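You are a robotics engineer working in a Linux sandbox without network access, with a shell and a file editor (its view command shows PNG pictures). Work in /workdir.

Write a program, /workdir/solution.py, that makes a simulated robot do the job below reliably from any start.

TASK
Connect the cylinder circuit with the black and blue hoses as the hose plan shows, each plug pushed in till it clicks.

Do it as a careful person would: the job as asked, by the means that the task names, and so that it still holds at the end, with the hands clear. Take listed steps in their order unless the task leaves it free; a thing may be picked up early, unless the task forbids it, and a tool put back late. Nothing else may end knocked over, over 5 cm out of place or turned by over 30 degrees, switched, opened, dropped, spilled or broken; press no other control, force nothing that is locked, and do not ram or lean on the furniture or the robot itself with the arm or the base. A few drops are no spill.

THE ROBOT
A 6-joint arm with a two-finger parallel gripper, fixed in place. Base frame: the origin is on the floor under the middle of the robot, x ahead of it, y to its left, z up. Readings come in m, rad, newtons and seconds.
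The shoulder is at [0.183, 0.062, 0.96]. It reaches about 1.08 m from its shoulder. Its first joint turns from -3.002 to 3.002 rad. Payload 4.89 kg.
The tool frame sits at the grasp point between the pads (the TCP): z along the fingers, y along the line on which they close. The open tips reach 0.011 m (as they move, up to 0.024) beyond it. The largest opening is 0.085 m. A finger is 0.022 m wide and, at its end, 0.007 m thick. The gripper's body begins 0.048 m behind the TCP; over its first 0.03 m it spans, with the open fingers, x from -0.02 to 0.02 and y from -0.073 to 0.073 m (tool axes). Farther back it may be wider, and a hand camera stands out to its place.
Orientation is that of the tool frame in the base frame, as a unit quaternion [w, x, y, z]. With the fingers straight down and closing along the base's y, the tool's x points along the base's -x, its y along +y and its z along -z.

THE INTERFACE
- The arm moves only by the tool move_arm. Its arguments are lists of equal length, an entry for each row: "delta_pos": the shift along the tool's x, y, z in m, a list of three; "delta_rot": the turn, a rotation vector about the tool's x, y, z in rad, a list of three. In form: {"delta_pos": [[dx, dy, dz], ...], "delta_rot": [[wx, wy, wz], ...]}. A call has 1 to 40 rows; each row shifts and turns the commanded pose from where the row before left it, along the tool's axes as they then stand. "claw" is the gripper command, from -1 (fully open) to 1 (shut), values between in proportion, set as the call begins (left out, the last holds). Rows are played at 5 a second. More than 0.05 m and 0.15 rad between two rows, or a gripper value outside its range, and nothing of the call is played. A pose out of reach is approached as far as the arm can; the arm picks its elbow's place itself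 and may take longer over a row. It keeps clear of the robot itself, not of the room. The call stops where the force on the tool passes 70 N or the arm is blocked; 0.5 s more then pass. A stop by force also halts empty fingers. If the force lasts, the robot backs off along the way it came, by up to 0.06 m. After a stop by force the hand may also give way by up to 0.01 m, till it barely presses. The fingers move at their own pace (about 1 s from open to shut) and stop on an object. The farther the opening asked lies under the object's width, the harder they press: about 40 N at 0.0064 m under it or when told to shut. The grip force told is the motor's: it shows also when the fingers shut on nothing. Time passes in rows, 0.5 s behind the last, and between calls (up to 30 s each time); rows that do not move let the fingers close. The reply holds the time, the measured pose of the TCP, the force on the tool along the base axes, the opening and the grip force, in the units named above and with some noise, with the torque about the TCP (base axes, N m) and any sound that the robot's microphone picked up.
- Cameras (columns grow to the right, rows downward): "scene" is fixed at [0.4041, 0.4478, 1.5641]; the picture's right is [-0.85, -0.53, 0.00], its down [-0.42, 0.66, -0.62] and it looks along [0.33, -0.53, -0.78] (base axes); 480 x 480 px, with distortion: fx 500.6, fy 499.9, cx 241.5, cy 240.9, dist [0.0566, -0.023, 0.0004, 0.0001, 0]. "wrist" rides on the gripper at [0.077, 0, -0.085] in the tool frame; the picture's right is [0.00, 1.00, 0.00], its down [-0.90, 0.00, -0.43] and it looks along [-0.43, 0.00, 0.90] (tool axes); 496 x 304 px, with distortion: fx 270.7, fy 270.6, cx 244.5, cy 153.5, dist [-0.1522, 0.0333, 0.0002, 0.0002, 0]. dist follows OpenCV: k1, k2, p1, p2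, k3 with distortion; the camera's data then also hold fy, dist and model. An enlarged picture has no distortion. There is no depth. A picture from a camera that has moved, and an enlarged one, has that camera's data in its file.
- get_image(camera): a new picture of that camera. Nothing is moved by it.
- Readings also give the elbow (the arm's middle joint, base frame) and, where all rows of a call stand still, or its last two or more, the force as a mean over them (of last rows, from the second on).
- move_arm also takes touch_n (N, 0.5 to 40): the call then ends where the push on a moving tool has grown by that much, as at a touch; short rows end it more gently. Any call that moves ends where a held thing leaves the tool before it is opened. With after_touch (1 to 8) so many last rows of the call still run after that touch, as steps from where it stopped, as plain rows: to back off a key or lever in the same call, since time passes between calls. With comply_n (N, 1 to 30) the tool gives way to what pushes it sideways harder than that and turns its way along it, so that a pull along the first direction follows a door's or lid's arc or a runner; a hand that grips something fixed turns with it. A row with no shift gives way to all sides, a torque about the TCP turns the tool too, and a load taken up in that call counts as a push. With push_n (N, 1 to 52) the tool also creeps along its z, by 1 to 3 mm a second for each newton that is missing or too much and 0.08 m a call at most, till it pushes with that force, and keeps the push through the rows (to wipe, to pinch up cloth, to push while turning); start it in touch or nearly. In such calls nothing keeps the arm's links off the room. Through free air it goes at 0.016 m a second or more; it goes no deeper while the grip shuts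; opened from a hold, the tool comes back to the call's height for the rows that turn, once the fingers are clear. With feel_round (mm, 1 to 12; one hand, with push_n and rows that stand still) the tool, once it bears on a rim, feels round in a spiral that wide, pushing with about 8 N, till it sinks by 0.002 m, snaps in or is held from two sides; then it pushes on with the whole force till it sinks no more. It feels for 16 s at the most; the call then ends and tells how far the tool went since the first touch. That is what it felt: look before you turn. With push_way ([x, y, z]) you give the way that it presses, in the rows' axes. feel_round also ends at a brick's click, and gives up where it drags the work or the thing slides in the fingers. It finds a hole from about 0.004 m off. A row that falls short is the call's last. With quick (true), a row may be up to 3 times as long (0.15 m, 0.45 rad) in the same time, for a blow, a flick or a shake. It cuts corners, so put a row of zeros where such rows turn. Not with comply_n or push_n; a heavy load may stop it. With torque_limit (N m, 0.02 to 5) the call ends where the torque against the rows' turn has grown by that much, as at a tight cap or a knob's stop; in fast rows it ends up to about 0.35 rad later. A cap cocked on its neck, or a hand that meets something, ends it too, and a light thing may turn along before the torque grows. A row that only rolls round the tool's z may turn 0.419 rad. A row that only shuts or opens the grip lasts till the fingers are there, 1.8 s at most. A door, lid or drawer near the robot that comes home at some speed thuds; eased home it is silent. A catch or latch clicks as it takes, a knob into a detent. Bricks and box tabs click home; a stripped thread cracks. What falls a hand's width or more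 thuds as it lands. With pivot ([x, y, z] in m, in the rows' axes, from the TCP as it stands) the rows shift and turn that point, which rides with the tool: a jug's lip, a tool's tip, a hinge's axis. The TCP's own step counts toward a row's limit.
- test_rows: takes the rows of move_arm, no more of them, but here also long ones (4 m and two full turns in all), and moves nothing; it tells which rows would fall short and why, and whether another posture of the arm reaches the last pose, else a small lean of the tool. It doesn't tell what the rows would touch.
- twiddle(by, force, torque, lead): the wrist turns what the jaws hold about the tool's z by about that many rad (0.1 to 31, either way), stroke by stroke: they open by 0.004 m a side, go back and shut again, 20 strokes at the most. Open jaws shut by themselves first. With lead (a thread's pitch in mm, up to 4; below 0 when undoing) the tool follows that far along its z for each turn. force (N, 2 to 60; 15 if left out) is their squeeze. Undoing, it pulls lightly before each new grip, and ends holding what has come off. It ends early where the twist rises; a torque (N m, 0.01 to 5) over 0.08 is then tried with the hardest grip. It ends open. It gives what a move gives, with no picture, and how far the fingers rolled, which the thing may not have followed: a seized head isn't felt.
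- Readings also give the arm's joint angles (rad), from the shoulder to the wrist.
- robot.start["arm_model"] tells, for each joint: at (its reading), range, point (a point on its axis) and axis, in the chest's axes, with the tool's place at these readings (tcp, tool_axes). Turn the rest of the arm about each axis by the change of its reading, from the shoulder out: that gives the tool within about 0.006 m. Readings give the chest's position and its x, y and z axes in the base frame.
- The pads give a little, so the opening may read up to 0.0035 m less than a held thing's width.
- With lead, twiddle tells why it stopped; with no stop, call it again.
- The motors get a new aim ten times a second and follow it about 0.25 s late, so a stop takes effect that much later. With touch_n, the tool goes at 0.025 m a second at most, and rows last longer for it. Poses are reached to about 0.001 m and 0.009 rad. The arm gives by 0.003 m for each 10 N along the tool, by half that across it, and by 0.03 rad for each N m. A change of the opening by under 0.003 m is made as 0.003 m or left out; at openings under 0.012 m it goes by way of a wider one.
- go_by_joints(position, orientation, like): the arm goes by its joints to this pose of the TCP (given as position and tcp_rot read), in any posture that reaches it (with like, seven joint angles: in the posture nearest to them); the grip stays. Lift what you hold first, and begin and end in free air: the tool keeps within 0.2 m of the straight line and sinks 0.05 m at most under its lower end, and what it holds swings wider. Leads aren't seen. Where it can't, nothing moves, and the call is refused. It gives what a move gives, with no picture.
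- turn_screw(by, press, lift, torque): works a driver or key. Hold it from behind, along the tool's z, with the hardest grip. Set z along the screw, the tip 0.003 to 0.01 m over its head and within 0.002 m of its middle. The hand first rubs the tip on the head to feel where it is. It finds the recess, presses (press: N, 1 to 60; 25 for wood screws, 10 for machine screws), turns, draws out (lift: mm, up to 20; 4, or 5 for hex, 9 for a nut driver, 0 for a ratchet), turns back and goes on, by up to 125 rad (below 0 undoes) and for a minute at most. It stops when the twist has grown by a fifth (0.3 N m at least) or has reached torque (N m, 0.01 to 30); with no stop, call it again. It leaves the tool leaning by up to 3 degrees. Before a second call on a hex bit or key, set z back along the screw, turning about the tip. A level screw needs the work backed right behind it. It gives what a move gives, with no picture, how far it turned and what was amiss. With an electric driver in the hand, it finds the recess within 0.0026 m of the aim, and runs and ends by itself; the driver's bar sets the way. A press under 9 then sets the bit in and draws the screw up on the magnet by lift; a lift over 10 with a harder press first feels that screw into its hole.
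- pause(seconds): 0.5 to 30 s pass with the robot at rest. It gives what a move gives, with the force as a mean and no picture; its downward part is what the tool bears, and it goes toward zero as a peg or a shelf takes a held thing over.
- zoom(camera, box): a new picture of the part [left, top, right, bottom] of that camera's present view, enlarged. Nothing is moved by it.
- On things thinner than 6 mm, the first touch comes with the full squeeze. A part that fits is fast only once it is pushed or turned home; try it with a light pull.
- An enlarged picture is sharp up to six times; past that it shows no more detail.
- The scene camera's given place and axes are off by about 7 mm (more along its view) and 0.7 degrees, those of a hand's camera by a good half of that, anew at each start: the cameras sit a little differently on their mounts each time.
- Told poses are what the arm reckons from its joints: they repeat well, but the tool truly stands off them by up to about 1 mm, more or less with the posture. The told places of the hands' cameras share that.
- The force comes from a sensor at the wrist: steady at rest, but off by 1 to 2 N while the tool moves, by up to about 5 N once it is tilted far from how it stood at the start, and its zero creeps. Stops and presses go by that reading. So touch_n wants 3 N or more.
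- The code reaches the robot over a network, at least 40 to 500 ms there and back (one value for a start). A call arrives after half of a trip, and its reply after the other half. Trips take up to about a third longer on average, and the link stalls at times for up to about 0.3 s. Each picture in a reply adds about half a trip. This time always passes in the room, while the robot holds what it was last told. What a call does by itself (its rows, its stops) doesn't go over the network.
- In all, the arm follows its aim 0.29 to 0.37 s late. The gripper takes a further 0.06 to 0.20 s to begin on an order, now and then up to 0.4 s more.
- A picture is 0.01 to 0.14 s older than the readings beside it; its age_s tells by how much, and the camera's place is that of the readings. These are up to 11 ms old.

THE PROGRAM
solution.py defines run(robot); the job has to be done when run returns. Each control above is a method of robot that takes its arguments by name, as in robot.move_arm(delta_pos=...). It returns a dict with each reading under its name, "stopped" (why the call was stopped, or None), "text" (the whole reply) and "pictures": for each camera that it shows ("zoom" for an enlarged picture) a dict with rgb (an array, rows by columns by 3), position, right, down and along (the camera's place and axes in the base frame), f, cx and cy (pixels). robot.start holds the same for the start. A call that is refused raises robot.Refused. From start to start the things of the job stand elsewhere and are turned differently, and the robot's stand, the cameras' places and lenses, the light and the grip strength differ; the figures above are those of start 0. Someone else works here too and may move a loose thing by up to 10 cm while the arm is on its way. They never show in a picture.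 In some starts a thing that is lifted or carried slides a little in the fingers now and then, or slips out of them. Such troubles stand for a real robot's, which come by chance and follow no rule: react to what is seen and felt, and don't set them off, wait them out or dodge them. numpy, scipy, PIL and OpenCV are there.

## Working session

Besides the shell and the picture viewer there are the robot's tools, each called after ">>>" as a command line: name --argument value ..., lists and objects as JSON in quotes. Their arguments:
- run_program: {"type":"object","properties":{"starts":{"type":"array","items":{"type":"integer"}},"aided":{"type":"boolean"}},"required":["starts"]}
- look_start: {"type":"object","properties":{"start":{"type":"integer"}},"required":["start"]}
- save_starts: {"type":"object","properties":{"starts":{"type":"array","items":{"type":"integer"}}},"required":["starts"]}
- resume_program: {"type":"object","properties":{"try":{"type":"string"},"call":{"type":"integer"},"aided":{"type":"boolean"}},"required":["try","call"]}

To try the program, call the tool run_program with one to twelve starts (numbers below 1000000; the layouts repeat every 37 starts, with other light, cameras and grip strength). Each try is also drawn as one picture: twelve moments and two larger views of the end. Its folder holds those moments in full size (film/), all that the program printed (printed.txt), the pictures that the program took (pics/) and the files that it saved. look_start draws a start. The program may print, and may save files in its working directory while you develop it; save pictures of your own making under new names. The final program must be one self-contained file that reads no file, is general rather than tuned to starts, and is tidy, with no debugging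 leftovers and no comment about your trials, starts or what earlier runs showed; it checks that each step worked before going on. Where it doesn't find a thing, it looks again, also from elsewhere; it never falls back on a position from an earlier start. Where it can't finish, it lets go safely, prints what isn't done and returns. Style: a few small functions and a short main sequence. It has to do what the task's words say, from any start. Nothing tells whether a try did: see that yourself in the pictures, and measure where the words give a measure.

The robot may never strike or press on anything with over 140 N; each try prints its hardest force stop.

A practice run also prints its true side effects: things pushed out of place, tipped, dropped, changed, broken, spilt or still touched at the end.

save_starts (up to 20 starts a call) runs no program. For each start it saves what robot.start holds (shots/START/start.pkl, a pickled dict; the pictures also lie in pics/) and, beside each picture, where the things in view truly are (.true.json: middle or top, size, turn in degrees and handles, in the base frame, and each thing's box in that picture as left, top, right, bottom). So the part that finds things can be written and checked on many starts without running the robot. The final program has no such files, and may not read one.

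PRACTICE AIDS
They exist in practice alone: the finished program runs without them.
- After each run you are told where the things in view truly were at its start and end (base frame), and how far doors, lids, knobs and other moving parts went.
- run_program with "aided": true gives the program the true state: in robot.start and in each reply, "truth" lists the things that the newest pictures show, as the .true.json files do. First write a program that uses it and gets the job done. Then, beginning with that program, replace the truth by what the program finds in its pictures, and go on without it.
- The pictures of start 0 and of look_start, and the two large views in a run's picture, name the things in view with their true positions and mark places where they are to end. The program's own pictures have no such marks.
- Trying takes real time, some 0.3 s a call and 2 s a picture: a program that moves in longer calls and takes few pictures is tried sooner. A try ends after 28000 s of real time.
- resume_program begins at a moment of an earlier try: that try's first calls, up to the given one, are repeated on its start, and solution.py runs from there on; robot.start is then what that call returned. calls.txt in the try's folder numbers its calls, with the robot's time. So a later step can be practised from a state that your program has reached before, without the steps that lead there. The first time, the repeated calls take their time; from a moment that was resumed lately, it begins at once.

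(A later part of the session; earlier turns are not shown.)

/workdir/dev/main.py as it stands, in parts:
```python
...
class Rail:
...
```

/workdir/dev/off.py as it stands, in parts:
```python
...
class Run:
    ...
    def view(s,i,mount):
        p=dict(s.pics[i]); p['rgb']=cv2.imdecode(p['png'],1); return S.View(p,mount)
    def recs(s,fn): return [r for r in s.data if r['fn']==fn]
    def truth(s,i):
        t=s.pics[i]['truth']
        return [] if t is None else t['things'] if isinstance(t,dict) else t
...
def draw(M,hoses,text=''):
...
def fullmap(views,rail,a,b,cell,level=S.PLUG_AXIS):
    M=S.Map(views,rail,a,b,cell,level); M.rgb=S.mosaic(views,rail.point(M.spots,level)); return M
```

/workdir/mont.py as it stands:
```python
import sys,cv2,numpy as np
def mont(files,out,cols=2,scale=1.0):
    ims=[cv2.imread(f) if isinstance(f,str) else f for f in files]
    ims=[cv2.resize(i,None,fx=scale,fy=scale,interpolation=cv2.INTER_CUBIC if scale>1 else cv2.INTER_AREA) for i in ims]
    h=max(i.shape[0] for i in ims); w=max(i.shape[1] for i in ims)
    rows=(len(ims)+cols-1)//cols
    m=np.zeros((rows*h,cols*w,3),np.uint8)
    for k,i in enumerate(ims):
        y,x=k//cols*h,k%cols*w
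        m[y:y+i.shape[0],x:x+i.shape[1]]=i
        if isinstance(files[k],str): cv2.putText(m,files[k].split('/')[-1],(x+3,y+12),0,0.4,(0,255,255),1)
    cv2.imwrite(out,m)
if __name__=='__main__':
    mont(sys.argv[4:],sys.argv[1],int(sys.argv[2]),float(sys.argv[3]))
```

```bash
cd /workdir/runs; awk '/> overview @73/,/> overview @112/' 022_start23/log.txt | cut -c1-260; cd ../dev; cat story.py; python3 story.py 3 0.8 022_start23:2,3,4,12,13,14
```

```text
> overview @73 . Rail(0.8191+0.1096j,0.7387,-0.0001) . 0
    #74 t=140.7 p=[0.6013, -0.1899, 1.1699] F=[-0.28, 0.39, 0.11] gap=0.0853 g=0.0 
    Hose(black,End(-10.0-32.0j,0deg,2.00,P2),End(-10.0-86.0j,0deg,2.00,start 1),6.3)
    Hose(black,End(7.0-573.8j,-86deg,1.78,None),End(-10.9-314.2j,92deg,1.90,None),1.1)
    Hose(blue,End(-24.3-112.6j,73deg,2.02,None),End(-133.4-510.5j,-102deg,2.05,None),2.6)
    Hose(blue,End(-257.3-80.6j,94deg,2.12,None),End(-229.0-492.0j,-90deg,2.05,None),1.9)
    Hose(blue,End(-141.0-158.0j,90deg,2.10,None),End(-144.0-571.0j,-90deg,2.07,None),1.6)
< overview [inf] cpu 4.2
> move_hose @78 . Scene(start 2,partner=None,free=False,covers=0,culprits=2,target=Hose(black,End(7.0-573.8j,-86deg,1.78,None),End(-10.9-314.2j,92deg,1.90,None),1.1)) True 0.0080
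    best blu 53 (11cm)
    best T 20 (none)
> shift_hose @78 . Rail(0.8191+0.1096j,0.7387,-0.0001) [-0.1193-0.4530j, -0.3434-0.9392j] [-0.1704-0.5465j, -0.3375-0.9413j]
> touch_down @78 . Rail(0.8191+0.1096j,0.7387,-0.0001) -0.1193-0.4530j -0.3434-0.9392j 0 0.0210
    #79 t=151.7 p=[0.7002, -0.345, 0.8231] F=[0.2, -0.14, 0.07] gap=0.0211 g=0.1 
    #80 t=155.2 p=[0.6996, -0.3434, 0.7684] F=[0.33, 0.16, 0.35] gap=0.0211 g=0.0 
    #81 t=157.4 p=[0.6992, -0.3433, 0.7641] F=[-0.5, 0.2, 1.4] gap=0.0211 g=0.0 stopped in row 8: the force on the tool changed by as much as was asked; the commanded pose now lies on the ro
    #82 t=159.0 p=[0.6992, -0.3433, 0.7641] F=[-0.3, 0.63, 0.96] gap=0.0211 g=0.3 
< touch_down 0.0014
    #83 t=160.5 p=[0.6993, -0.3433, 0.7642] F=[-0.2, 0.54, 0.94] gap=0.0031 g=35.9 
> lay_down @83 . [ 0.6486 -0.437   0.7677] -1.9151 0.8092 4
> carry @83 . [ 0.6486 -0.437   0.7677] -1.9151 0.8092 4
    #84 t=163.6 p=[0.6995, -0.3433, 0.8094] F=[-1.05, 0.2, -0.47] gap=0.0031 g=35.7 
    #85 t=169.2 p=[0.6481, -0.4367, 0.8093] F=[-0.31, 0.48, -0.33] gap=0.0031 g=36.2 
    #86 t=172.2 p=[0.6488, -0.4371, 0.7682] F=[-0.18, -0.53, 1.06] gap=0.0031 g=35.5 
< carry True
< lay_down None
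> let_go @86 .
    #87 t=173.7 p=[0.6488, -0.4371, 0.7682] F=[-0.23, -0.18, 1.05] gap=0.0211 g=0.1 
    #88 t=175.8 p=[0.6489, -0.437, 0.8482] F=[-0.76, 0.35, 0.53] gap=0.0211 g=0.0 
< let_go None
< shift_hose None
< move_hose True
> overview @88 . Rail(0.8191+0.1096j,0.7387,-0.0001) . 1
    #89 t=180.1 p=[0.6006, -0.1627, 1.1839] F=[0.01, 0.82, 0.31] gap=0.0853 g=0.0 
    Hose(black,End(-10.0-32.0j,0deg,2.00,P2),End(-10.0-86.0j,0deg,2.00,start 1),6.8)
    Hose(black,End(6.5-573.8j,-88deg,1.81,None),End(-10.8-315.2j,92deg,1.92,None),1.1)
    Hose(blue,End(-55.2-213.7j,71deg,1.98,None),End(-187.2-599.9j,-106deg,0.00,None),3.9)
    Hose(blue,End(-227.5-492.2j,-88deg,2.00,None),End(-256.9-81.0j,94deg,2.03,None),2.2)
    Hose(blue,End(-141.0-159.0j,90deg,1.98,None),End(-143.5-571.0j,-92deg,2.01,None),1.9)
< overview [inf] cpu 3.5
> move_hose @93 . Scene(start 2,partner=None,free=False,covers=0,culprits=1,target=Hose(black,End(6.5-573.8j,-88deg,1.81,None),End(-10.8-315.2j,92deg,1.92,None),1.1)) True 0.0160
    best T 20 (none)
> rake @93 . Rail(0.8191+0.1096j,0.7387,-0.0001) Hose(black,End(6.5-573.8j,-88deg,1.81,None),End(-10.8-315.2j,92deg,1.92,None),1.1) .
    #94 t=188.9 p=[0.7604, -0.4404, 0.8586] F=[0.27, -0.18, -0.15] gap=0.0 g=29.0 
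> touch_down @94 . Rail(0.8191+0.1096j,0.7387,-0.0001) 0.0020-0.5488j 1 0.5000 0
    #95 t=190.6 p=[0.8105, -0.4393, 0.8255] F=[0.09, -0.41, 0.01] gap=0.0 g=28.6 
    #96 t=194.1 p=[0.8103, -0.4394, 0.7712] F=[-0.29, -0.33, 0.49] gap=0.0 g=29.0 
    #97 t=196.9 p=[0.8099, -0.4392, 0.7665] F=[-0.1, 0.2, 0.0] gap=0.0 g=29.5 stopped in row 10: the force on the tool changed by as much as was asked; the commanded pose now lies on the r
    #98 t=198.4 p=[0.8099, -0.4392, 0.7665] F=[-0.35, -0.11, -0.21] gap=0.0 g=28.8 
< touch_down 0.0014
    #99 t=203.5 p=[0.7188, -0.4392, 0.7674] F=[-0.34, 0.15, 0.37] gap=0.0 g=29.1 
    #100 t=205.8 p=[0.7182, -0.4384, 0.867] F=[-0.38, -0.04, -0.21] gap=0.0 g=28.8 
< rake None
< move_hose True
> overview @100 . Rail(0.8191+0.1096j,0.7387,-0.0001) . 2
    #101 t=209.4 p=[0.6013, -0.2315, 1.2009] F=[-0.47, 0.04, -0.01] gap=0.0853 g=0.0 
    Hose(black,End(-10.0-32.0j,0deg,2.00,P2),End(-10.0-86.0j,0deg,2.00,start 1),6.7)
    Hose(black,End(6.5-575.7j,-88deg,1.77,None),End(-11.4-315.8j,93deg,1.94,None),1.7)
    Hose(blue,End(-186.6-604.3j,-104deg,2.06,None),End(-54.8-213.5j,69deg,2.04,None),2.0)
    Hose(blue,End(-226.7-492.2j,-86deg,2.05,None),End(-257.0-80.8j,93deg,2.10,None),2.1)
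    Hose(blue,End(-140.5-158.8j,88deg,2.12,None),End(-143.5-570.8j,-92deg,2.04,None),1.9)
< overview [inf] cpu 3.2
> move_hose @105 . Scene(start 2,partner=None,free=False,covers=0,culprits=1,target=Hose(black,End(6.5-575.7j,-88deg,1.77,None),End(-11.4-315.8j,93deg,1.94,None),1.7)) True 0.0240
    best T 20 (none)
> rake @105 . Rail(0.8191+0.1096j,0.7387,-0.0001) Hose(black,End(6.5-575.7j,-88deg,1.77,None),End(-11.4-315.8j,93deg,1.94,None),1.7) .
    #106 t=217.6 p=[0.7595, -0.4412, 0.8582] F=[0.21, -0.28, 0.27] gap=0.0 g=28.2 
> touch_down @106 . Rail(0.8191+0.1096j,0.7387,-0.0001) 0.0020-0.5508j 1 0.5000 0
    #107 t=219.3 p=[0.8099, -0.4413, 0.8246] F=[-0.3, 0.27, -0.02] gap=0.0 g=28.6 
    #108 t=222.8 p=[0.8108, -0.4409, 0.7709] F=[-0.03, -0.27, -0.08] gap=0.0 g=29.3 
    #109 t=225.5 p=[0.8108, -0.4408, 0.7663] F=[0.0, -0.2, 0.8] gap=0.0 g=28.7 stopped in row 10: the force on the tool changed by as much as was asked; the commanded pose now lies on the r
    #110 t=227.0 p=[0.8108, -0.4408, 0.7664] F=[0.13, -0.14, 0.71] gap=0.0 g=29.2 
< touch_down 0.0012
    #111 t=232.1 p=[0.7198, -0.4419, 0.7667] F=[-0.28, -0.57, -0.36] gap=0.0 g=29.7 
    #112 t=234.4 p=[0.7196, -0.4413, 0.8661] F=[-0.92, -0.42, -0.27] gap=0.0 g=28.7 
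< rake None
< move_hose True
> overview @112 . Rail(0.8191+0.1096j,0.7387,-0.0001) . 3
from off import *
ims=[]
for d in sys.argv[3:]:
    d,_,sel=d.partition(':')
    R=Run('/workdir/runs/'+d); recs=list(enumerate(R.recs('overview')))
    if sel: recs=eval(f'recs[{sel}]') if ':' in sel else [recs[int(k)] for k in sel.split(',')]
    for k,r in recs:
        out=unplain(r['out']); M=R.map(r); im=draw(M,out[0],f"{d} {k} @{r['call']} n={len(r['filled'])} lead={min(out[1],99):.0f}"); hh,w=im.shape[:2]
        px=lambda z:(int(round(w-1-(z-M.corner).imag/M.cell)),int(round(hh-1-(z-M.corner).real/M.cell)))
        for q in R.data:
            if q['call']==r['call']+5 and q['fn']=='shift_hose':
                a,b=q['args'][2:4]; cv2.arrowedLine(im,px(a[0]),px(b[0]),(255,255,255),1,tipLength=0.08); cv2.line(im,px(b[0]-0.012*b[1]),px(b[0]+0.012*b[1]),(255,255,255),2)
            if q['call']==r['call']+5 and q['fn']=='look_closely': cv2.circle(im,px(unplain(q['args'][3]).spot),22,(255,255,255),1)
        ims.append(im)
mont(ims,'/workdir/pics/a.png',int(sys.argv[1]),float(sys.argv[2]))
```

View /workdir/pics/a.png

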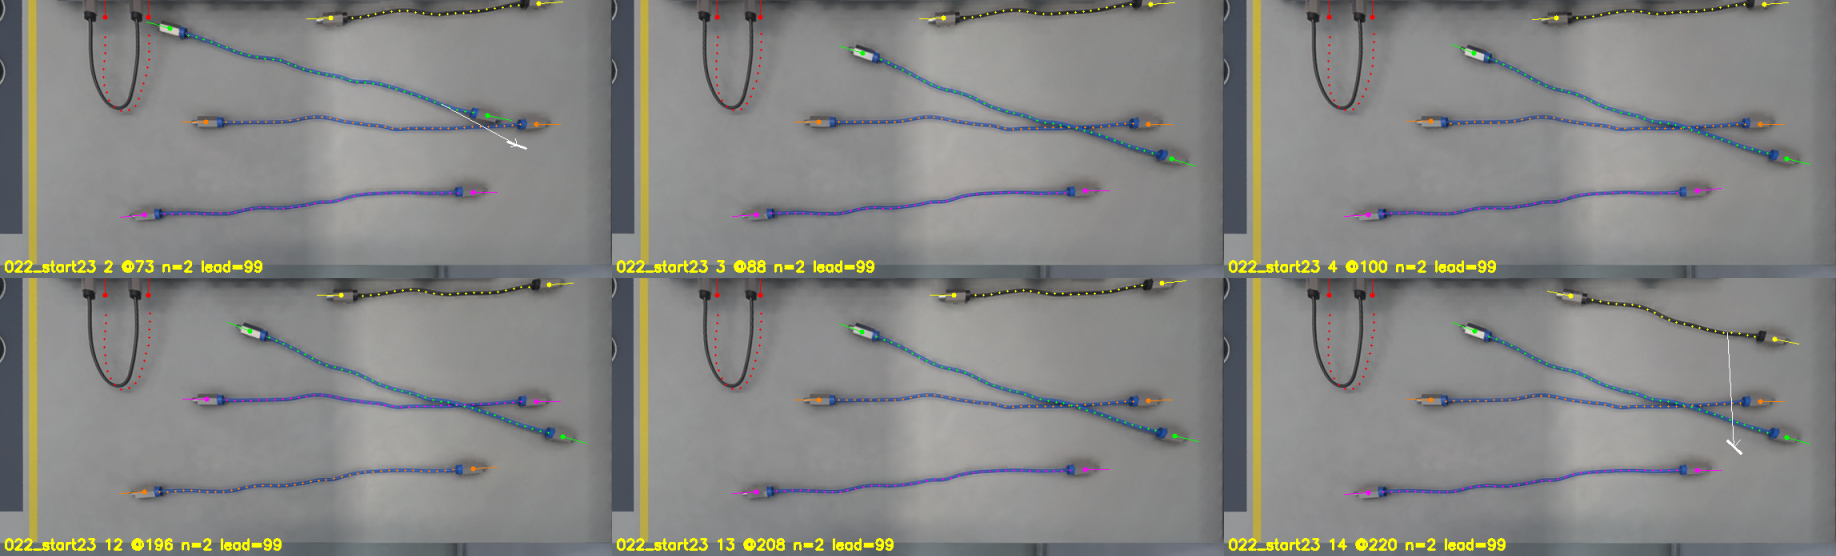

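```bash
cd /workdir; ls runs/022_start23/film runs/022_start23/pics | head -40; python3 - <<'E'
import cv2,numpy as np,glob
f=sorted(glob.glob('/workdir/runs/022_start23/film/*'))
print(f)
E
```

```text
runs/022_start23/film:
00_0s.png
01_39s.png
02_79s.png
03_119s.png
04_180s.png
05_260s.png
06_366s.png
07_509s.png
08_723s.png
09_845s.png
10_989s.png
11_1142s.png

runs/022_start23/pics:
000_scene.json
000_scene.png
000_wrist.json
000_wrist.png
002_zoom.json
002_zoom.png
003_zoom.json
003_zoom.png
006_zoom.json
006_zoom.png
008_zoom.json
008_zoom.png
011_zoom.json
011_zoom.png
013_zoom.json
013_zoom.png
016_zoom.json
016_zoom.png
017_zoom.json
017_zoom.png
018_zoom.json
018_zoom.png
019_zoom.json
019_zoom.png
022_zoom.json
['/workdir/runs/022_start23/film/00_0s.png', '/workdir/runs/022_start23/film/01_39s.png', '/workdir/runs/022_start23/film/02_79s.png', '/workdir/runs/022_start23/film/03_119s.png', '/workdir/runs/022_start23/film/04_180s.png', '/workdir/runs/022_start23/film/05_260s.png', '/workdir/runs/022_start23/film/06_366s.png', '/workdir/runs/022_start23/film/07_509s.png', '/workdir/runs/022_start23/film/08_723s.png', '/workdir/runs/022_start23/film/09_845s.png', '/workdir/runs/022_start23/film/10_989s.png', '/workdir/runs/022_start23/film/11_1142s.png']
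```

```bash
cd /workdir/dev; cat off.py; python3 - <<'E'
from off import *
R=Run('/workdir/runs/022_start23')
r=R.recs('overview')[3]
print(r.keys())
rail=Rail(r['rail'])
V=R.views(r) if hasattr(R,'views') and callable(R.views) else None
print(V)
E
```

```text
import json,cv2,numpy as np,glob,pickle,sys,importlib
sys.path.insert(0,'/workdir'); sys.path.insert(0,'/workdir/dev')
from mont import mont
import main as S
np.set_printoptions(precision=4,suppress=True,linewidth=170)
def load(path):
    d=json.load(open(path.replace('.png','.json')))
    d={k:(np.array(v) if isinstance(v,list) else v) for k,v in d.items()}
    d['rgb']=cv2.imread(path)[:,:,::-1].copy(); d['name']=path
    return d
def unplain(x):
    if isinstance(x,tuple) and x[0] in('End','Hose'): return getattr(S,x[0])(*[unplain(y) for y in x[1]])
    if isinstance(x,list): return [unplain(y) for y in x]
    return x
class Run:
    def __init__(s,d):
        s.dir=d; D=pickle.load(open(d+'/data.pkl','rb')); s.data=D['data']; s.pics=D['views']
    def view(s,i,mount):
        p=dict(s.pics[i]); p['rgb']=cv2.imdecode(p['png'],1); return S.View(p,mount)
    def recs(s,fn): return [r for r in s.data if r['fn']==fn]
    def truth(s,i):
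        t=s.pics[i]['truth']
        return [] if t is None else t['things'] if isinstance(t,dict) else t
    def map(s,r):
        return fullmap([s.view(i,r['mount']) for i in r['views']],S.Rail(r['rail']),S.BENCH[0]-0.015,S.BENCH[1],0.001)
def draw(M,hoses,text=''):
    im=np.ascontiguousarray(np.rot90((M.rgb*140).clip(0,255).astype(np.uint8))[:,::-1,::-1])
    h,w=im.shape[:2]
    px=lambda z:(int(round(w-1-(z-M.corner).imag/M.cell)),int(round(h-1-(z-M.corner).real/M.cell)))
    cols=[(0,0,255),(0,255,255),(0,255,0),(255,0,255),(0,128,255)]
    for hs,c in zip(hoses,cols):
        for z in hs.path[::2]: cv2.circle(im,px(z),1,c,-1)
        for e in hs[1:3]: cv2.circle(im,px(e.spot),3,c,-1); cv2.line(im,px(e.spot),px(e.spot+0.03*e.way),c,1)
    cv2.putText(im,text,(5,h-8),0,0.6,(0,255,255),2)
    return im
def fullmap(views,rail,a,b,cell,level=S.PLUG_AXIS):
    M=S.Map(views,rail,a,b,cell,level); M.rgb=S.mosaic(views,rail.point(M.spots,level)); return M
dict_keys(['fn', 'call', 'filled', 'views', 'mount', 'rail', 'args', 'out'])Traceback (most recent call last):
  File "<stdin>", line 5, in <module>
NameError: name 'Rail' is not defined
```

```bash
cd /workdir/dev; python3 - <<'E'
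from off import *
R=Run('/workdir/runs/022_start23')
r=R.recs('overview')[3]
M=fullmap([R.view(i,r['mount']) for i in r['views']],S.Rail(r['rail']),-0.15-0.68j,0.16+0.1j,0.0006)
a=draw(M,[])
b=cv2.imread('/workdir/runs/022_start23/film/04_180s.png'); c=cv2.imread('/workdir/runs/022_start23/film/05_260s.png')
print(a.shape,b.shape)
W=a.shape[1]
bc=np.hstack([b,c]); bc=cv2.resize(bc,(W,int(bc.shape[0]*W/bc.shape[1])))
cv2.imwrite('/workdir/pics/a.png',np.vstack([a,bc]))
for t in R.truth(r['views'][0]): print(t)
E
```

```text
(517, 1301, 3) (400, 640, 3)
{'name': 'black hose', 'centre': [0.737, 0.054, 0.768], 'corners': [[0.789, 0.078, 0.778], [0.697, 0.067, 0.761], [0.693, 0.046, 0.76], [0.789, 0.024, 0.777]], 'top_z': 0.778}
{'name': 'black hose plug', 'centre': [0.809, 0.078, 0.778], 'size': [0.013, 0.015, 0.04], 'yaw': -11.0, 'tilt': 91, 'foot_top_z': [0.771, 0.785]}
{'name': 'black hose plug', 'centre': [0.809, 0.024, 0.777], 'size': [0.013, 0.015, 0.04], 'yaw': 166.0, 'tilt': 92, 'foot_top_z': [0.77, 0.785]}
{'name': 'black hose', 'centre': [0.817, -0.334, 0.743], 'corners': [[0.827, -0.444, 0.746], [0.808, -0.224, 0.746], [0.808, -0.224, 0.746], [0.827, -0.444, 0.746]], 'top_z': 0.746}
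{'name': 'black hose plug', 'centre': [0.806, -0.205, 0.746], 'size': [0.013, 0.015, 0.04], 'yaw': -177.0, 'tilt': 90, 'foot_top_z': [0.74, 0.753]}
{'name': 'black hose plug', 'centre': [0.828, -0.463, 0.746], 'size': [0.013, 0.015, 0.04], 'yaw': -177.0, 'tilt': 90, 'foot_top_z': [0.74, 0.753]}
{'name': 'blue hose', 'centre': [0.693, -0.297, 0.744], 'corners': [[0.756, -0.123, 0.746], [0.756, -0.123, 0.746], [0.637, -0.473, 0.749], [0.637, -0.473, 0.749]], 'top_z': 0.75}
{'name': 'blue hose plug', 'centre': [0.763, -0.105, 0.746], 'size': [0.013, 0.015, 0.04], 'yaw': 151.0, 'tilt': 90, 'foot_top_z': [0.74, 0.753]}
{'name': 'blue hose plug', 'centre': [0.632, -0.492, 0.747], 'size': [0.013, 0.015, 0.04], 'yaw': -104.0, 'tilt': 84, 'foot_top_z': [0.739, 0.756]}
{'name': 'blue hose', 'centre': [0.676, -0.255, 0.743], 'corners': [[0.676, -0.44, 0.746], [0.677, -0.07, 0.746], [0.677, -0.07, 0.746], [0.676, -0.44, 0.746]], 'top_z': 0.746}
{'name': 'blue hose plug', 'centre': [0.677, -0.05, 0.746], 'size': [0.013, 0.015, 0.04], 'yaw': 170.0, 'tilt': 90, 'foot_top_z': [0.74, 0.753]}
{'name': 'blue hose plug', 'centre': [0.677, -0.459, 0.746], 'size': [0.013, 0.015, 0.04], 'yaw': 172.0, 'tilt': 90, 'foot_top_z': [0.74, 0.753]}
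{'name': 'blue hose', 'centre': [0.577, -0.177, 0.743], 'corners': [[0.59, -0.361, 0.746], [0.563, 0.008, 0.746], [0.563, 0.008, 0.746], [0.59, -0.361, 0.746]], 'top_z': 0.746}
{'name': 'blue hose plug', 'centre': [0.562, 0.028, 0.746], 'size': [0.013, 0.015, 0.04], 'yaw': 179.0, 'tilt': 90, 'foot_top_z': [0.74, 0.753]}
{'name': 'blue hose plug', 'centre': [0.592, -0.381, 0.746], 'size': [0.013, 0.015, 0.04], 'yaw': 179.0, 'tilt': 90, 'foot_top_z': [0.74, 0.753]}
```

View /workdir/pics/a.png

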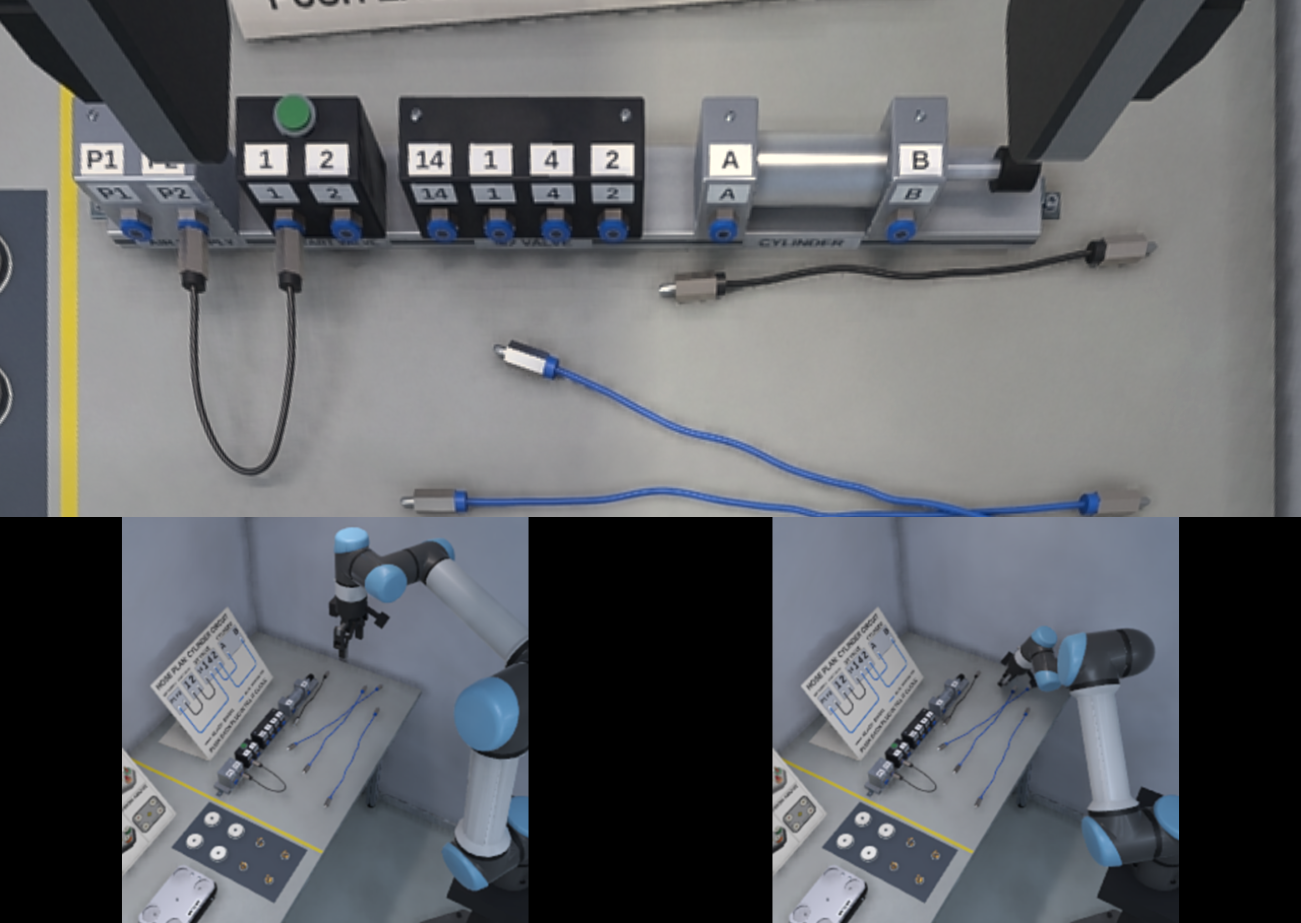

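```bash
cd /workdir/dev; python3 - <<'E'
from off import *
R=Run('/workdir/runs/022_start36')
ims=[]
for k in (6,7):
    r=R.recs('overview')[k]
    M=fullmap([R.view(i,r['mount']) for i in r['views']],S.Rail(r['rail']),-0.19-0.38j,-0.08-0.22j,0.0002)
    ims.append(draw(M,[],str(k)))
    for t in R.truth(r['views'][0]):
        if 'plug' in t['name'] and abs(t['centre'][1]+0.24)<0.03: print(t)
cv2.imwrite('/workdir/pics/a.png',np.hstack(ims))
E
cd ../runs; for f in 01[5-9]*/log.txt 02*/log.txt; do awk -v f=$f '/^> shift_hose/{s=1} /^< shift_hose/{s=0} s&&/^< touch_down/{r=$3; getline; if (r>0.0025) print f, r, $0}' $f; done | cut -c1-150; grep -c "^> rake" 0*/log.txt | grep -v ":0"
```

```text
{'name': 'black hose plug', 'centre': [0.681, -0.239, 0.746], 'size': [0.013, 0.015, 0.04], 'yaw': -167.0, 'tilt': 90, 'foot_top_z': [0.737, 0.756]}
{'name': 'black hose plug', 'centre': [0.68, -0.239, 0.747], 'size': [0.013, 0.015, 0.04], 'yaw': -167.0, 'tilt': 89, 'foot_top_z': [0.737, 0.757]}
015_start0/log.txt 0.0120     #175 t=305.0 p=[0.6379, -0.1677, 0.7774] F=[-0.93, -0.94, 4.25] gap=0.0 g=30.2 
015_start32/log.txt 0.0161     #174 t=289.9 p=[0.7863, 0.1757, 0.7798] F=[0.28, -0.3, 0.77] gap=0.0 g=30.8 
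015_start32/log.txt 0.0148     #185 t=307.6 p=[0.7883, 0.1757, 0.7799] F=[0.69, -0.61, 0.26] gap=0.0 g=34.5 
015_start32/log.txt 0.0163     #196 t=325.6 p=[0.7857, 0.176, 0.78] F=[0.76, -0.24, 0.29] gap=0.0 g=34.2 
015_start32/log.txt 0.0155     #207 t=343.4 p=[0.7871, 0.1756, 0.7794] F=[0.41, -0.39, 0.61] gap=0.0 g=34.7 
015_start32/log.txt 0.0106     #218 t=362.0 p=[0.7873, 0.1752, 0.7768] F=[0.08, -0.44, 4.14] gap=0.0 g=34.2 stopped in row 1: the held thing left the 
015_start32/log.txt 0.0104     #229 t=379.9 p=[0.7896, 0.176, 0.7767] F=[-0.38, -0.06, 3.99] gap=0.0 g=33.0 
015_start5/log.txt 0.0046     #21 t=30.4 p=[0.8621, -0.1913, 0.7666] F=[-0.19, -0.12, 0.53] gap=0.0 g=24.9 
015_start5/log.txt 0.0132     #221 t=425.5 p=[0.7515, -0.1971, 0.7757] F=[-0.14, -0.02, 1.69] gap=0.0 g=23.0 
016_start17/log.txt 0.0052     #83 t=154.9 p=[0.7751, 0.0034, 0.7678] F=[-0.37, 0.12, 0.93] gap=0.0 g=30.4 
016_start17/log.txt 0.0053     #125 t=246.0 p=[0.8173, -0.0501, 0.7681] F=[-0.4, -0.46, 1.26] gap=0.0147 g=37.9 
016_start17/log.txt 0.0046     #296 t=566.9 p=[0.7048, -0.1543, 0.7674] F=[0.35, 0.44, 1.8] gap=0.0147 g=37.9 hardest press of base, trunk or arm so f
016_start26/log.txt 0.0048     #119 t=230.3 p=[0.6222, -0.0662, 0.768] F=[-0.29, -0.07, 0.41] gap=0.0148 g=34.4 
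016_start26/log.txt 0.0051     #327 t=636.7 p=[0.5076, -0.2577, 0.7681] F=[0.33, 0.01, -0.01] gap=0.0148 g=35.0 
016_start31/log.txt 0.0046     #53 t=90.0 p=[0.8545, -0.0722, 0.7681] F=[-0.24, 0.02, 0.38] gap=0.0149 g=33.1 
016_start37/log.txt 0.0039     #150 t=288.6 p=[0.7304, -0.1012, 0.7683] F=[0.22, -0.07, 0.53] gap=0.0148 g=38.1 
018_start1/log.txt 0.0046     #27 t=40.7 p=[0.7039, -0.0469, 0.7681] F=[0.36, -0.23, 1.08] gap=0.0148 g=34.9 
018_start1/log.txt 0.0045     #73 t=132.3 p=[0.7291, -0.1634, 0.768] F=[-0.08, -0.04, 0.83] gap=0.0148 g=35.3 
018_start1/log.txt 0.0043     #89 t=166.5 p=[0.6816, -0.133, 0.768] F=[0.55, -0.18, 0.81] gap=0.0148 g=34.8 
018_start1/log.txt 0.0029     #120 t=235.2 p=[0.6791, -0.1325, 0.7667] F=[0.42, 0.07, 1.16] gap=0.0148 g=34.6 
018_start1/log.txt 0.0044     #135 t=268.0 p=[0.7392, -0.1599, 0.7679] F=[0.01, 0.07, 0.94] gap=0.0148 g=34.7 
018_start1/log.txt 0.0038     #151 t=303.5 p=[0.6821, -0.1389, 0.7674] F=[0.4, 0.06, 0.85] gap=0.0148 g=34.8 
018_start1/log.txt 0.0048     #181 t=369.9 p=[0.6783, -0.1389, 0.7688] F=[-0.3, 0.13, 1.83] gap=0.0137 g=34.8 
018_start1/log.txt 0.0033     #248 t=514.5 p=[0.6795, -0.1374, 0.767] F=[0.5, 0.13, 0.94] gap=0.0131 g=35.6 
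018_start2/log.txt 0.0056     #161 t=289.7 p=[0.7677, -0.1525, 0.7688] F=[-0.56, -0.05, 1.81] gap=0.014 g=39.2 
018_start2/log.txt 0.0053     #238 t=440.1 p=[0.7592, -0.1804, 0.7671] F=[-0.27, -0.29, 0.91] gap=0.0148 g=39.6 
018_start3/log.txt 0.0027     #27 t=48.9 p=[0.7664, 0.1194, 0.7645] F=[-1.0, -0.65, 0.92] gap=0.0148 g=32.7 
018_start3/log.txt 0.0028     #74 t=152.5 p=[0.7243, 0.1401, 0.7646] F=[-0.68, -0.82, 0.55] gap=0.0148 g=32.4 
018_start3/log.txt 0.0026     #120 t=253.7 p=[0.7631, -0.0736, 0.7642] F=[-0.79, -0.5, 1.02] gap=0.0028 g=32.8 
018_start3/log.txt 0.0028     #226 t=486.5 p=[0.6917, -0.0671, 0.7646] F=[-0.46, -0.39, 1.13] gap=0.0148 g=32.8 
018_start3/log.txt 0.0028     #273 t=587.4 p=[0.7221, -0.0563, 0.7646] F=[-1.07, -0.07, 0.62] gap=0.0148 g=32.9 
018_start3/log.txt 0.0028     #358 t=767.5 p=[0.7384, -0.0056, 0.7646] F=[0.06, -0.43, 0.91] gap=0.0148 g=32.6 
018_start3/log.txt 0.0028     #405 t=871.2 p=[0.7247, -0.2584, 0.7646] F=[0.25, -0.52, 0.26] gap=0.0148 g=33.3 
018_start3/log.txt 0.0027     #513 t=1105.8 p=[0.5825, -0.1945, 0.7644] F=[-0.13, -0.23, 0.92] gap=0.0148 g=32.8 
018_start3/log.txt 0.0084     #592 t=1291.2 p=[0.7579, 0.1179, 0.771] F=[1.1, -1.95, 3.22] gap=0.0 g=26.4 
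018_start3/log.txt 0.0028     #604 t=1319.4 p=[0.7546, 0.1127, 0.7644] F=[-0.35, -0.95, 0.25] gap=0.0024 g=32.8 
018_start3/log.txt 0.0029     #618 t=1350.9 p=[0.7506, 0.111, 0.7646] F=[0.13, -0.32, 0.32] gap=0.0024 g=33.1 
018_start3/log.txt 0.0027     #632 t=1381.5 p=[0.7505, 0.1095, 0.7644] F=[-0.12, -0.64, 0.04] gap=0.0024 g=32.4 
018_start3/log.txt 0.0029     #646 t=1412.6 p=[0.744, 0.1036, 0.7645] F=[0.32, -0.51, 0.44] gap=0.0024 g=32.7 
018_start3/log.txt 0.0028     #661 t=1448.4 p=[0.7518, 0.1113, 0.7647] F=[1.5, -0.92, 0.37] gap=0.002 g=33.4 
018_start3/log.txt 0.0028     #675 t=1479.3 p=[0.7485, 0.112, 0.7649] F=[1.55, -1.2, 0.45] gap=0.0036 g=31.2 
018_start3/log.txt 0.0026     #689 t=1510.5 p=[0.743, 0.1091, 0.7648] F=[2.58, -0.66, -0.09] gap=0.0032 g=31.3 
018_start3/log.txt 0.0029     #732 t=1597.9 p=[0.7459, 0.1042, 0.7646] F=[0.88, -0.5, -0.19] gap=0.0032 g=31.0 
018_start3/log.txt 0.0028     #746 t=1629.0 p=[0.7421, 0.1067, 0.7644] F=[0.26, -0.27, 0.46] gap=0.002 g=33.1 
018_start3/log.txt 0.0031     #793 t=1748.8 p=[0.6082, -0.3847, 0.7648] F=[-0.13, -0.48, 0.02] gap=0.0148 g=32.4 
018_start3/log.txt 0.0028     #808 t=1784.0 p=[0.6169, -0.4085, 0.7646] F=[-0.46, -0.29, 0.38] gap=0.0148 g=32.8 
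018_start3/log.txt 0.0028     #823 t=1818.9 p=[0.596, -0.4109, 0.7647] F=[0.19, 0.05, -0.11] gap=0.0148 g=32.5 
018_start3/log.txt 0.0027     #838 t=1854.1 p=[0.5896, -0.4312, 0.7645] F=[-0.33, -0.04, -0.07] gap=0.0148 g=32.7 
018_start3/log.txt 0.0028     #853 t=1889.4 p=[0.5847, -0.4058, 0.7647] F=[-0.36, -0.18, 0.67] gap=0.0148 g=32.3 
018_start3/log.txt 0.0026     #868 t=1924.8 p=[0.5661, -0.4163, 0.7645] F=[0.03, 0.03, 0.41] gap=0.0148 g=32.9 
018_start3/log.txt 0.0027     #883 t=1960.2 p=[0.562, -0.4369, 0.7646] F=[-0.04, -0.83, 0.15] gap=0.0148 g=32.5 
018_start3/log.txt 0.0028     #898 t=1995.8 p=[0.5382, -0.435, 0.7646] F=[-0.33, 0.2, 0.4] gap=0.0148 g=33.2 
018_start3/log.txt 0.0027     #950 t=2101.4 p=[0.5415, -0.3462, 0.7646] F=[-0.14, -0.23, 0.05] gap=0.0148 g=33.0 
018_start3/log.txt 0.0029     #965 t=2155.0 p=[0.541, 0.1211, 0.7647] F=[0.29, -0.48, 0.93] gap=0.0148 g=32.9 
018_start3/log.txt 0.0027     #980 t=2190.2 p=[0.5428, 0.1167, 0.7645] F=[0.09, -0.69, 0.5] gap=0.0148 g=32.5 
018_start3/log.txt 0.0027     #995 t=2225.2 p=[0.5448, 0.1125, 0.7645] F=[0.3, -0.25, 0.1] gap=0.0148 g=32.7 
018_start3/log.txt 0.0026     #1010 t=2260.9 p=[0.5443, 0.1144, 0.7644] F=[-0.01, -0.39, 1.03] gap=0.0148 g=32.7 
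018_start3/log.txt 0.0029     #1025 t=2296.4 p=[0.5442, 0.1119, 0.7647] F=[-0.6, -0.09, 0.48] gap=0.0148 g=32.8 
018_start3/log.txt 0.0027     #1040 t=2332.1 p=[0.5416, 0.1079, 0.7645] F=[-0.35, -0.12, 0.32] gap=0.0148 g=30.2 
018_start3/log.txt 0.0027     #1055 t=2367.6 p=[0.5462, 0.1149, 0.7646] F=[0.01, -0.11, 0.06] gap=0.0148 g=33.1 
018_start4/log.txt 0.0050     #59 t=101.1 p=[0.6972, -0.1228, 0.7685] F=[-0.06, -0.75, 0.42] gap=0.0148 g=37.5 
018_start4/log.txt 0.0047     #75 t=141.0 p=[0.5354, -0.0089, 0.7683] F=[0.97, -1.25, 0.31] gap=0.0152 g=37.0 
018_start4/log.txt 0.0048     #383 t=792.8 p=[0.6015, -0.3789, 0.7685] F=[1.1, -1.46, 0.96] gap=0.0148 g=36.7 
019_start3/log.txt 0.0029     #21 t=39.8 p=[0.7654, 0.1187, 0.7647] F=[-0.23, -0.3, 1.05] gap=0.0148 g=33.1 
019_start3/log.txt 0.0029     #67 t=143.2 p=[0.7641, -0.0769, 0.7646] F=[-0.09, -0.61, 0.89] gap=0.0028 g=32.6 
019_start3/log.txt 0.0029     #176 t=378.6 p=[0.6835, 0.0135, 0.7648] F=[-0.74, -0.57, 0.4] gap=0.0148 g=32.5 
019_start3/log.txt 0.0029     #222 t=487.0 p=[0.5811, -0.1994, 0.7647] F=[-0.29, 0.01, 1.0] gap=0.0148 g=32.7 
019_start3/log.txt 0.0029     #237 t=525.6 p=[0.6147, -0.3524, 0.7647] F=[-0.22, -0.64, 0.85] gap=0.0148 g=32.6 
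019_start3/log.txt 0.0063     #252 t=562.4 p=[0.6538, -0.1903, 0.7682] F=[-0.04, -0.24, 0.98] gap=0.0148 g=33.1 
019_start3/log.txt 0.0028     #298 t=663.7 p=[0.6119, -0.2433, 0.7646] F=[-0.67, -0.64, 0.7] gap=0.0148 g=32.3 
019_start3/log.txt 0.0027     #313 t=701.0 p=[0.5738, -0.2906, 0.7646] F=[-0.46, -0.78, 0.59] gap=0.0148 g=32.9 
019_start3/log.txt 0.0028     #328 t=736.6 p=[0.5504, -0.2897, 0.7646] F=[-0.2, -0.61, 1.38] gap=0.0148 g=32.9 
019_start3/log.txt 0.0028     #343 t=771.9 p=[0.6554, 0.059, 0.7646] F=[-0.28, -0.25, 0.53] gap=0.0148 g=32.4 
019_start3/log.txt 0.0027     #358 t=808.7 p=[0.6349, 0.0756, 0.7645] F=[0.15, -0.58, 1.02] gap=0.0148 g=33.4 
019_start3/log.txt 0.0029     #373 t=845.1 p=[0.6171, 0.1021, 0.7647] F=[0.0, -0.96, 0.74] gap=0.0148 g=32.5 
019_start6/log.txt 0.0039     #221 t=416.6 p=[0.776, -0.1905, 0.7687] F=[-0.28, -0.44, 0.55] gap=0.0149 g=31.0 
019_start7/log.txt 0.0052     #202 t=413.3 p=[0.673, -0.2174, 0.7675] F=[-0.16, 0.02, 1.16] gap=0.0144 g=35.4 
019_start8/log.txt 0.0135     #35 t=75.2 p=[0.8623, -0.0598, 0.7767] F=[-0.11, -0.56, 0.69] gap=0.0 g=23.3 
019_start8/log.txt 0.0047     #219 t=491.6 p=[0.7688, -0.3027, 0.768] F=[0.03, -0.44, 0.66] gap=0.0147 g=30.0 
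019_start8/log.txt 0.0046     #296 t=672.0 p=[0.7246, -0.2655, 0.7679] F=[0.25, -0.42, 0.41] gap=0.0147 g=29.8 
019_start8/log.txt 0.0046     #326 t=742.5 p=[0.7442, -0.2512, 0.7679] F=[0.07, -0.05, 0.17] gap=0.0147 g=29.7 
020_start10/log.txt 0.0047     #21 t=40.2 p=[0.6065, -0.253, 0.7681] F=[0.23, -0.31, 0.87] gap=0.0148 g=41.6 
020_start10/log.txt 0.0050     #51 t=133.4 p=[0.6234, -0.3018, 0.7683] F=[0.8, -0.26, 0.98] gap=0.0148 g=41.6 
020_start10/log.txt 0.0049     #98 t=255.0 p=[0.6419, -0.1483, 0.7683] F=[0.69, -0.22, 1.44] gap=0.0133 g=41.5 
020_start10/log.txt 0.0048     #192 t=478.4 p=[0.621, -0.2117, 0.7682] F=[0.28, -0.8, 1.15] gap=0.0151 g=42.0 
020_start10/log.txt 0.0047     #239 t=587.8 p=[0.6561, -0.0327, 0.768] F=[0.75, -0.13, 0.32] gap=0.0148 g=41.7 
020_start11/log.txt 0.0042     #189 t=377.9 p=[0.575, -0.2127, 0.7682] F=[-0.46, 0.15, -0.02] gap=0.0148 g=30.0 
020_start11/log.txt 0.0041     #325 t=653.6 p=[0.6235, -0.2989, 0.768] F=[-1.53, 0.1, 0.77] gap=0.0148 g=30.3 
020_start11/log.txt 0.0043     #385 t=779.4 p=[0.5906, -0.2649, 0.7682] F=[-1.52, -0.58, 0.75] gap=0.0148 g=30.1 
020_start11/log.txt 0.0040     #431 t=865.2 p=[0.5815, -0.1678, 0.768] F=[-1.17, -0.19, 0.73] gap=0.0148 g=29.7 
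020_start3/log.txt 0.0028     #21 t=40.3 p=[0.766, 0.1195, 0.7646] F=[-0.6, -0.04, 1.11] gap=0.0148 g=32.8 
020_start3/log.txt 0.0029     #67 t=147.1 p=[0.7639, -0.0717, 0.7645] F=[-0.12, -0.38, 0.83] gap=0.0028 g=32.5 
020_start3/log.txt 0.0028     #175 t=382.6 p=[0.5559, -0.2556, 0.7648] F=[-0.65, -0.28, 0.63] gap=0.0148 g=32.7 
020_start3/log.txt 0.0029     #190 t=425.4 p=[0.6833, 0.0135, 0.7648] F=[-0.49, -0.63, 0.94] gap=0.0148 g=32.4 
020_start3/log.txt 0.0028     #298 t=673.5 p=[0.622, -0.3022, 0.7646] F=[-0.41, -0.66, 1.3] gap=0.0148 g=32.3 
020_start3/log.txt 0.0029     #313 t=712.5 p=[0.6313, -0.3814, 0.7647] F=[-0.11, -0.14, 0.73] gap=0.0148 g=32.8 
020_start8/log.txt 0.0050     #83 t=187.9 p=[0.8232, -0.1693, 0.7681] F=[0.42, -0.34, 1.01] gap=0.0147 g=29.8 
020_start8/log.txt 0.0055     #329 t=784.3 p=[0.7409, -0.2747, 0.7693] F=[-0.64, 0.16, 2.32] gap=0.0144 g=29.7 
021_start14/log.txt 0.0050     #198 t=440.4 p=[0.7321, -0.0905, 0.7684] F=[0.53, 0.08, 1.07] gap=0.0148 g=31.5 
021_start14/log.txt 0.0045     #352 t=744.7 p=[0.6337, -0.2008, 0.768] F=[0.49, 0.02, 0.99] gap=0.0148 g=32.3 
021_start16/log.txt 0.0055     #98 t=190.3 p=[0.7318, -0.1419, 0.7683] F=[-0.18, 0.03, 1.07] gap=0.0148 g=36.3 
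021_start16/log.txt 0.0049     #239 t=467.2 p=[0.7602, -0.234, 0.7686] F=[-0.76, 0.2, 1.99] gap=0.014 g=36.6 
021_start16/log.txt 0.0049     #254 t=501.4 p=[0.8176, -0.194, 0.7673] F=[-0.13, -0.09, 0.81] gap=0.0148 g=36.7 
021_start19/log.txt 0.0028     #226 t=476.4 p=[0.7142, -0.013, 0.7669] F=[-0.02, 0.62, 0.98] gap=0.0148 g=37.0 
021_start22/log.txt 0.0032     #191 t=361.9 p=[0.6185, -0.3145, 0.7665] F=[0.64, -0.23, 1.29] gap=0.0149 g=35.6 
022_start23/log.txt 0.0053     #276 t=624.2 p=[0.6738, -0.1909, 0.7683] F=[-0.24, -0.56, 0.88] gap=0.0133 g=35.9 
022_start27/log.txt 0.0047     #68 t=139.1 p=[0.7859, -0.1773, 0.7684] F=[0.14, -0.63, 1.29] gap=0.0147 g=27.6 
022_start27/log.txt 0.0047     #208 t=426.6 p=[0.7285, -0.3373, 0.7684] F=[0.02, -0.29, 1.81] gap=0.0154 g=28.2 
022_start29/log.txt 0.0035     #52 t=106.1 p=[0.7006, -0.1114, 0.767] F=[0.87, 0.32, 1.08] gap=0.0153 g=29.6 
022_start33/log.txt 0.0048     #188 t=387.9 p=[0.8085, -0.2087, 0.7685] F=[0.25, -0.04, 0.81] gap=0.0148 g=28.0 
022_start34/log.txt 0.0045     #160 t=300.2 p=[0.5722, -0.1344, 0.7683] F=[-0.51, -0.66, 0.45] gap=0.0148 g=39.9 
022_start35/log.txt 0.0047     #85 t=152.0 p=[0.759, -0.2493, 0.7686] F=[0.13, 0.2, 0.96] gap=0.0151 g=35.5 
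022_start35/log.txt 0.0046     #177 t=362.4 p=[0.6211, -0.1048, 0.7683] F=[-0.06, -0.19, 0.54] gap=0.0128 g=35.3 
022_start35/log.txt 0.0046     #239 t=481.7 p=[0.6709, -0.0126, 0.7685] F=[-0.44, 0.67, 0.66] gap=0.0148 g=35.6 
022_start36/log.txt 0.0078     #159 t=306.2 p=[0.6813, -0.2391, 0.7769] F=[-1.21, 0.29, 7.01] gap=0.0 g=25.3 stops so far: 1, the hardest at 70 N | st
022_start36/log.txt 0.0039     #232 t=466.4 p=[0.6411, -0.1187, 0.7675] F=[-0.14, -0.59, 0.38] gap=0.0147 g=35.2 stops so far: 1, the hardest at 70 N
022_start36/log.txt 0.0045     #341 t=677.8 p=[0.6195, -0.3675, 0.7682] F=[-0.13, -0.63, 0.68] gap=0.0147 g=34.7 stops so far: 1, the hardest at 70 N
015_start28/log.txt:1
015_start32/log.txt:1
016_start69/log.txt:2
018_start2/log.txt:1
019_start7/log.txt:1
021_start21/log.txt:1
022_start23/log.txt:11
```

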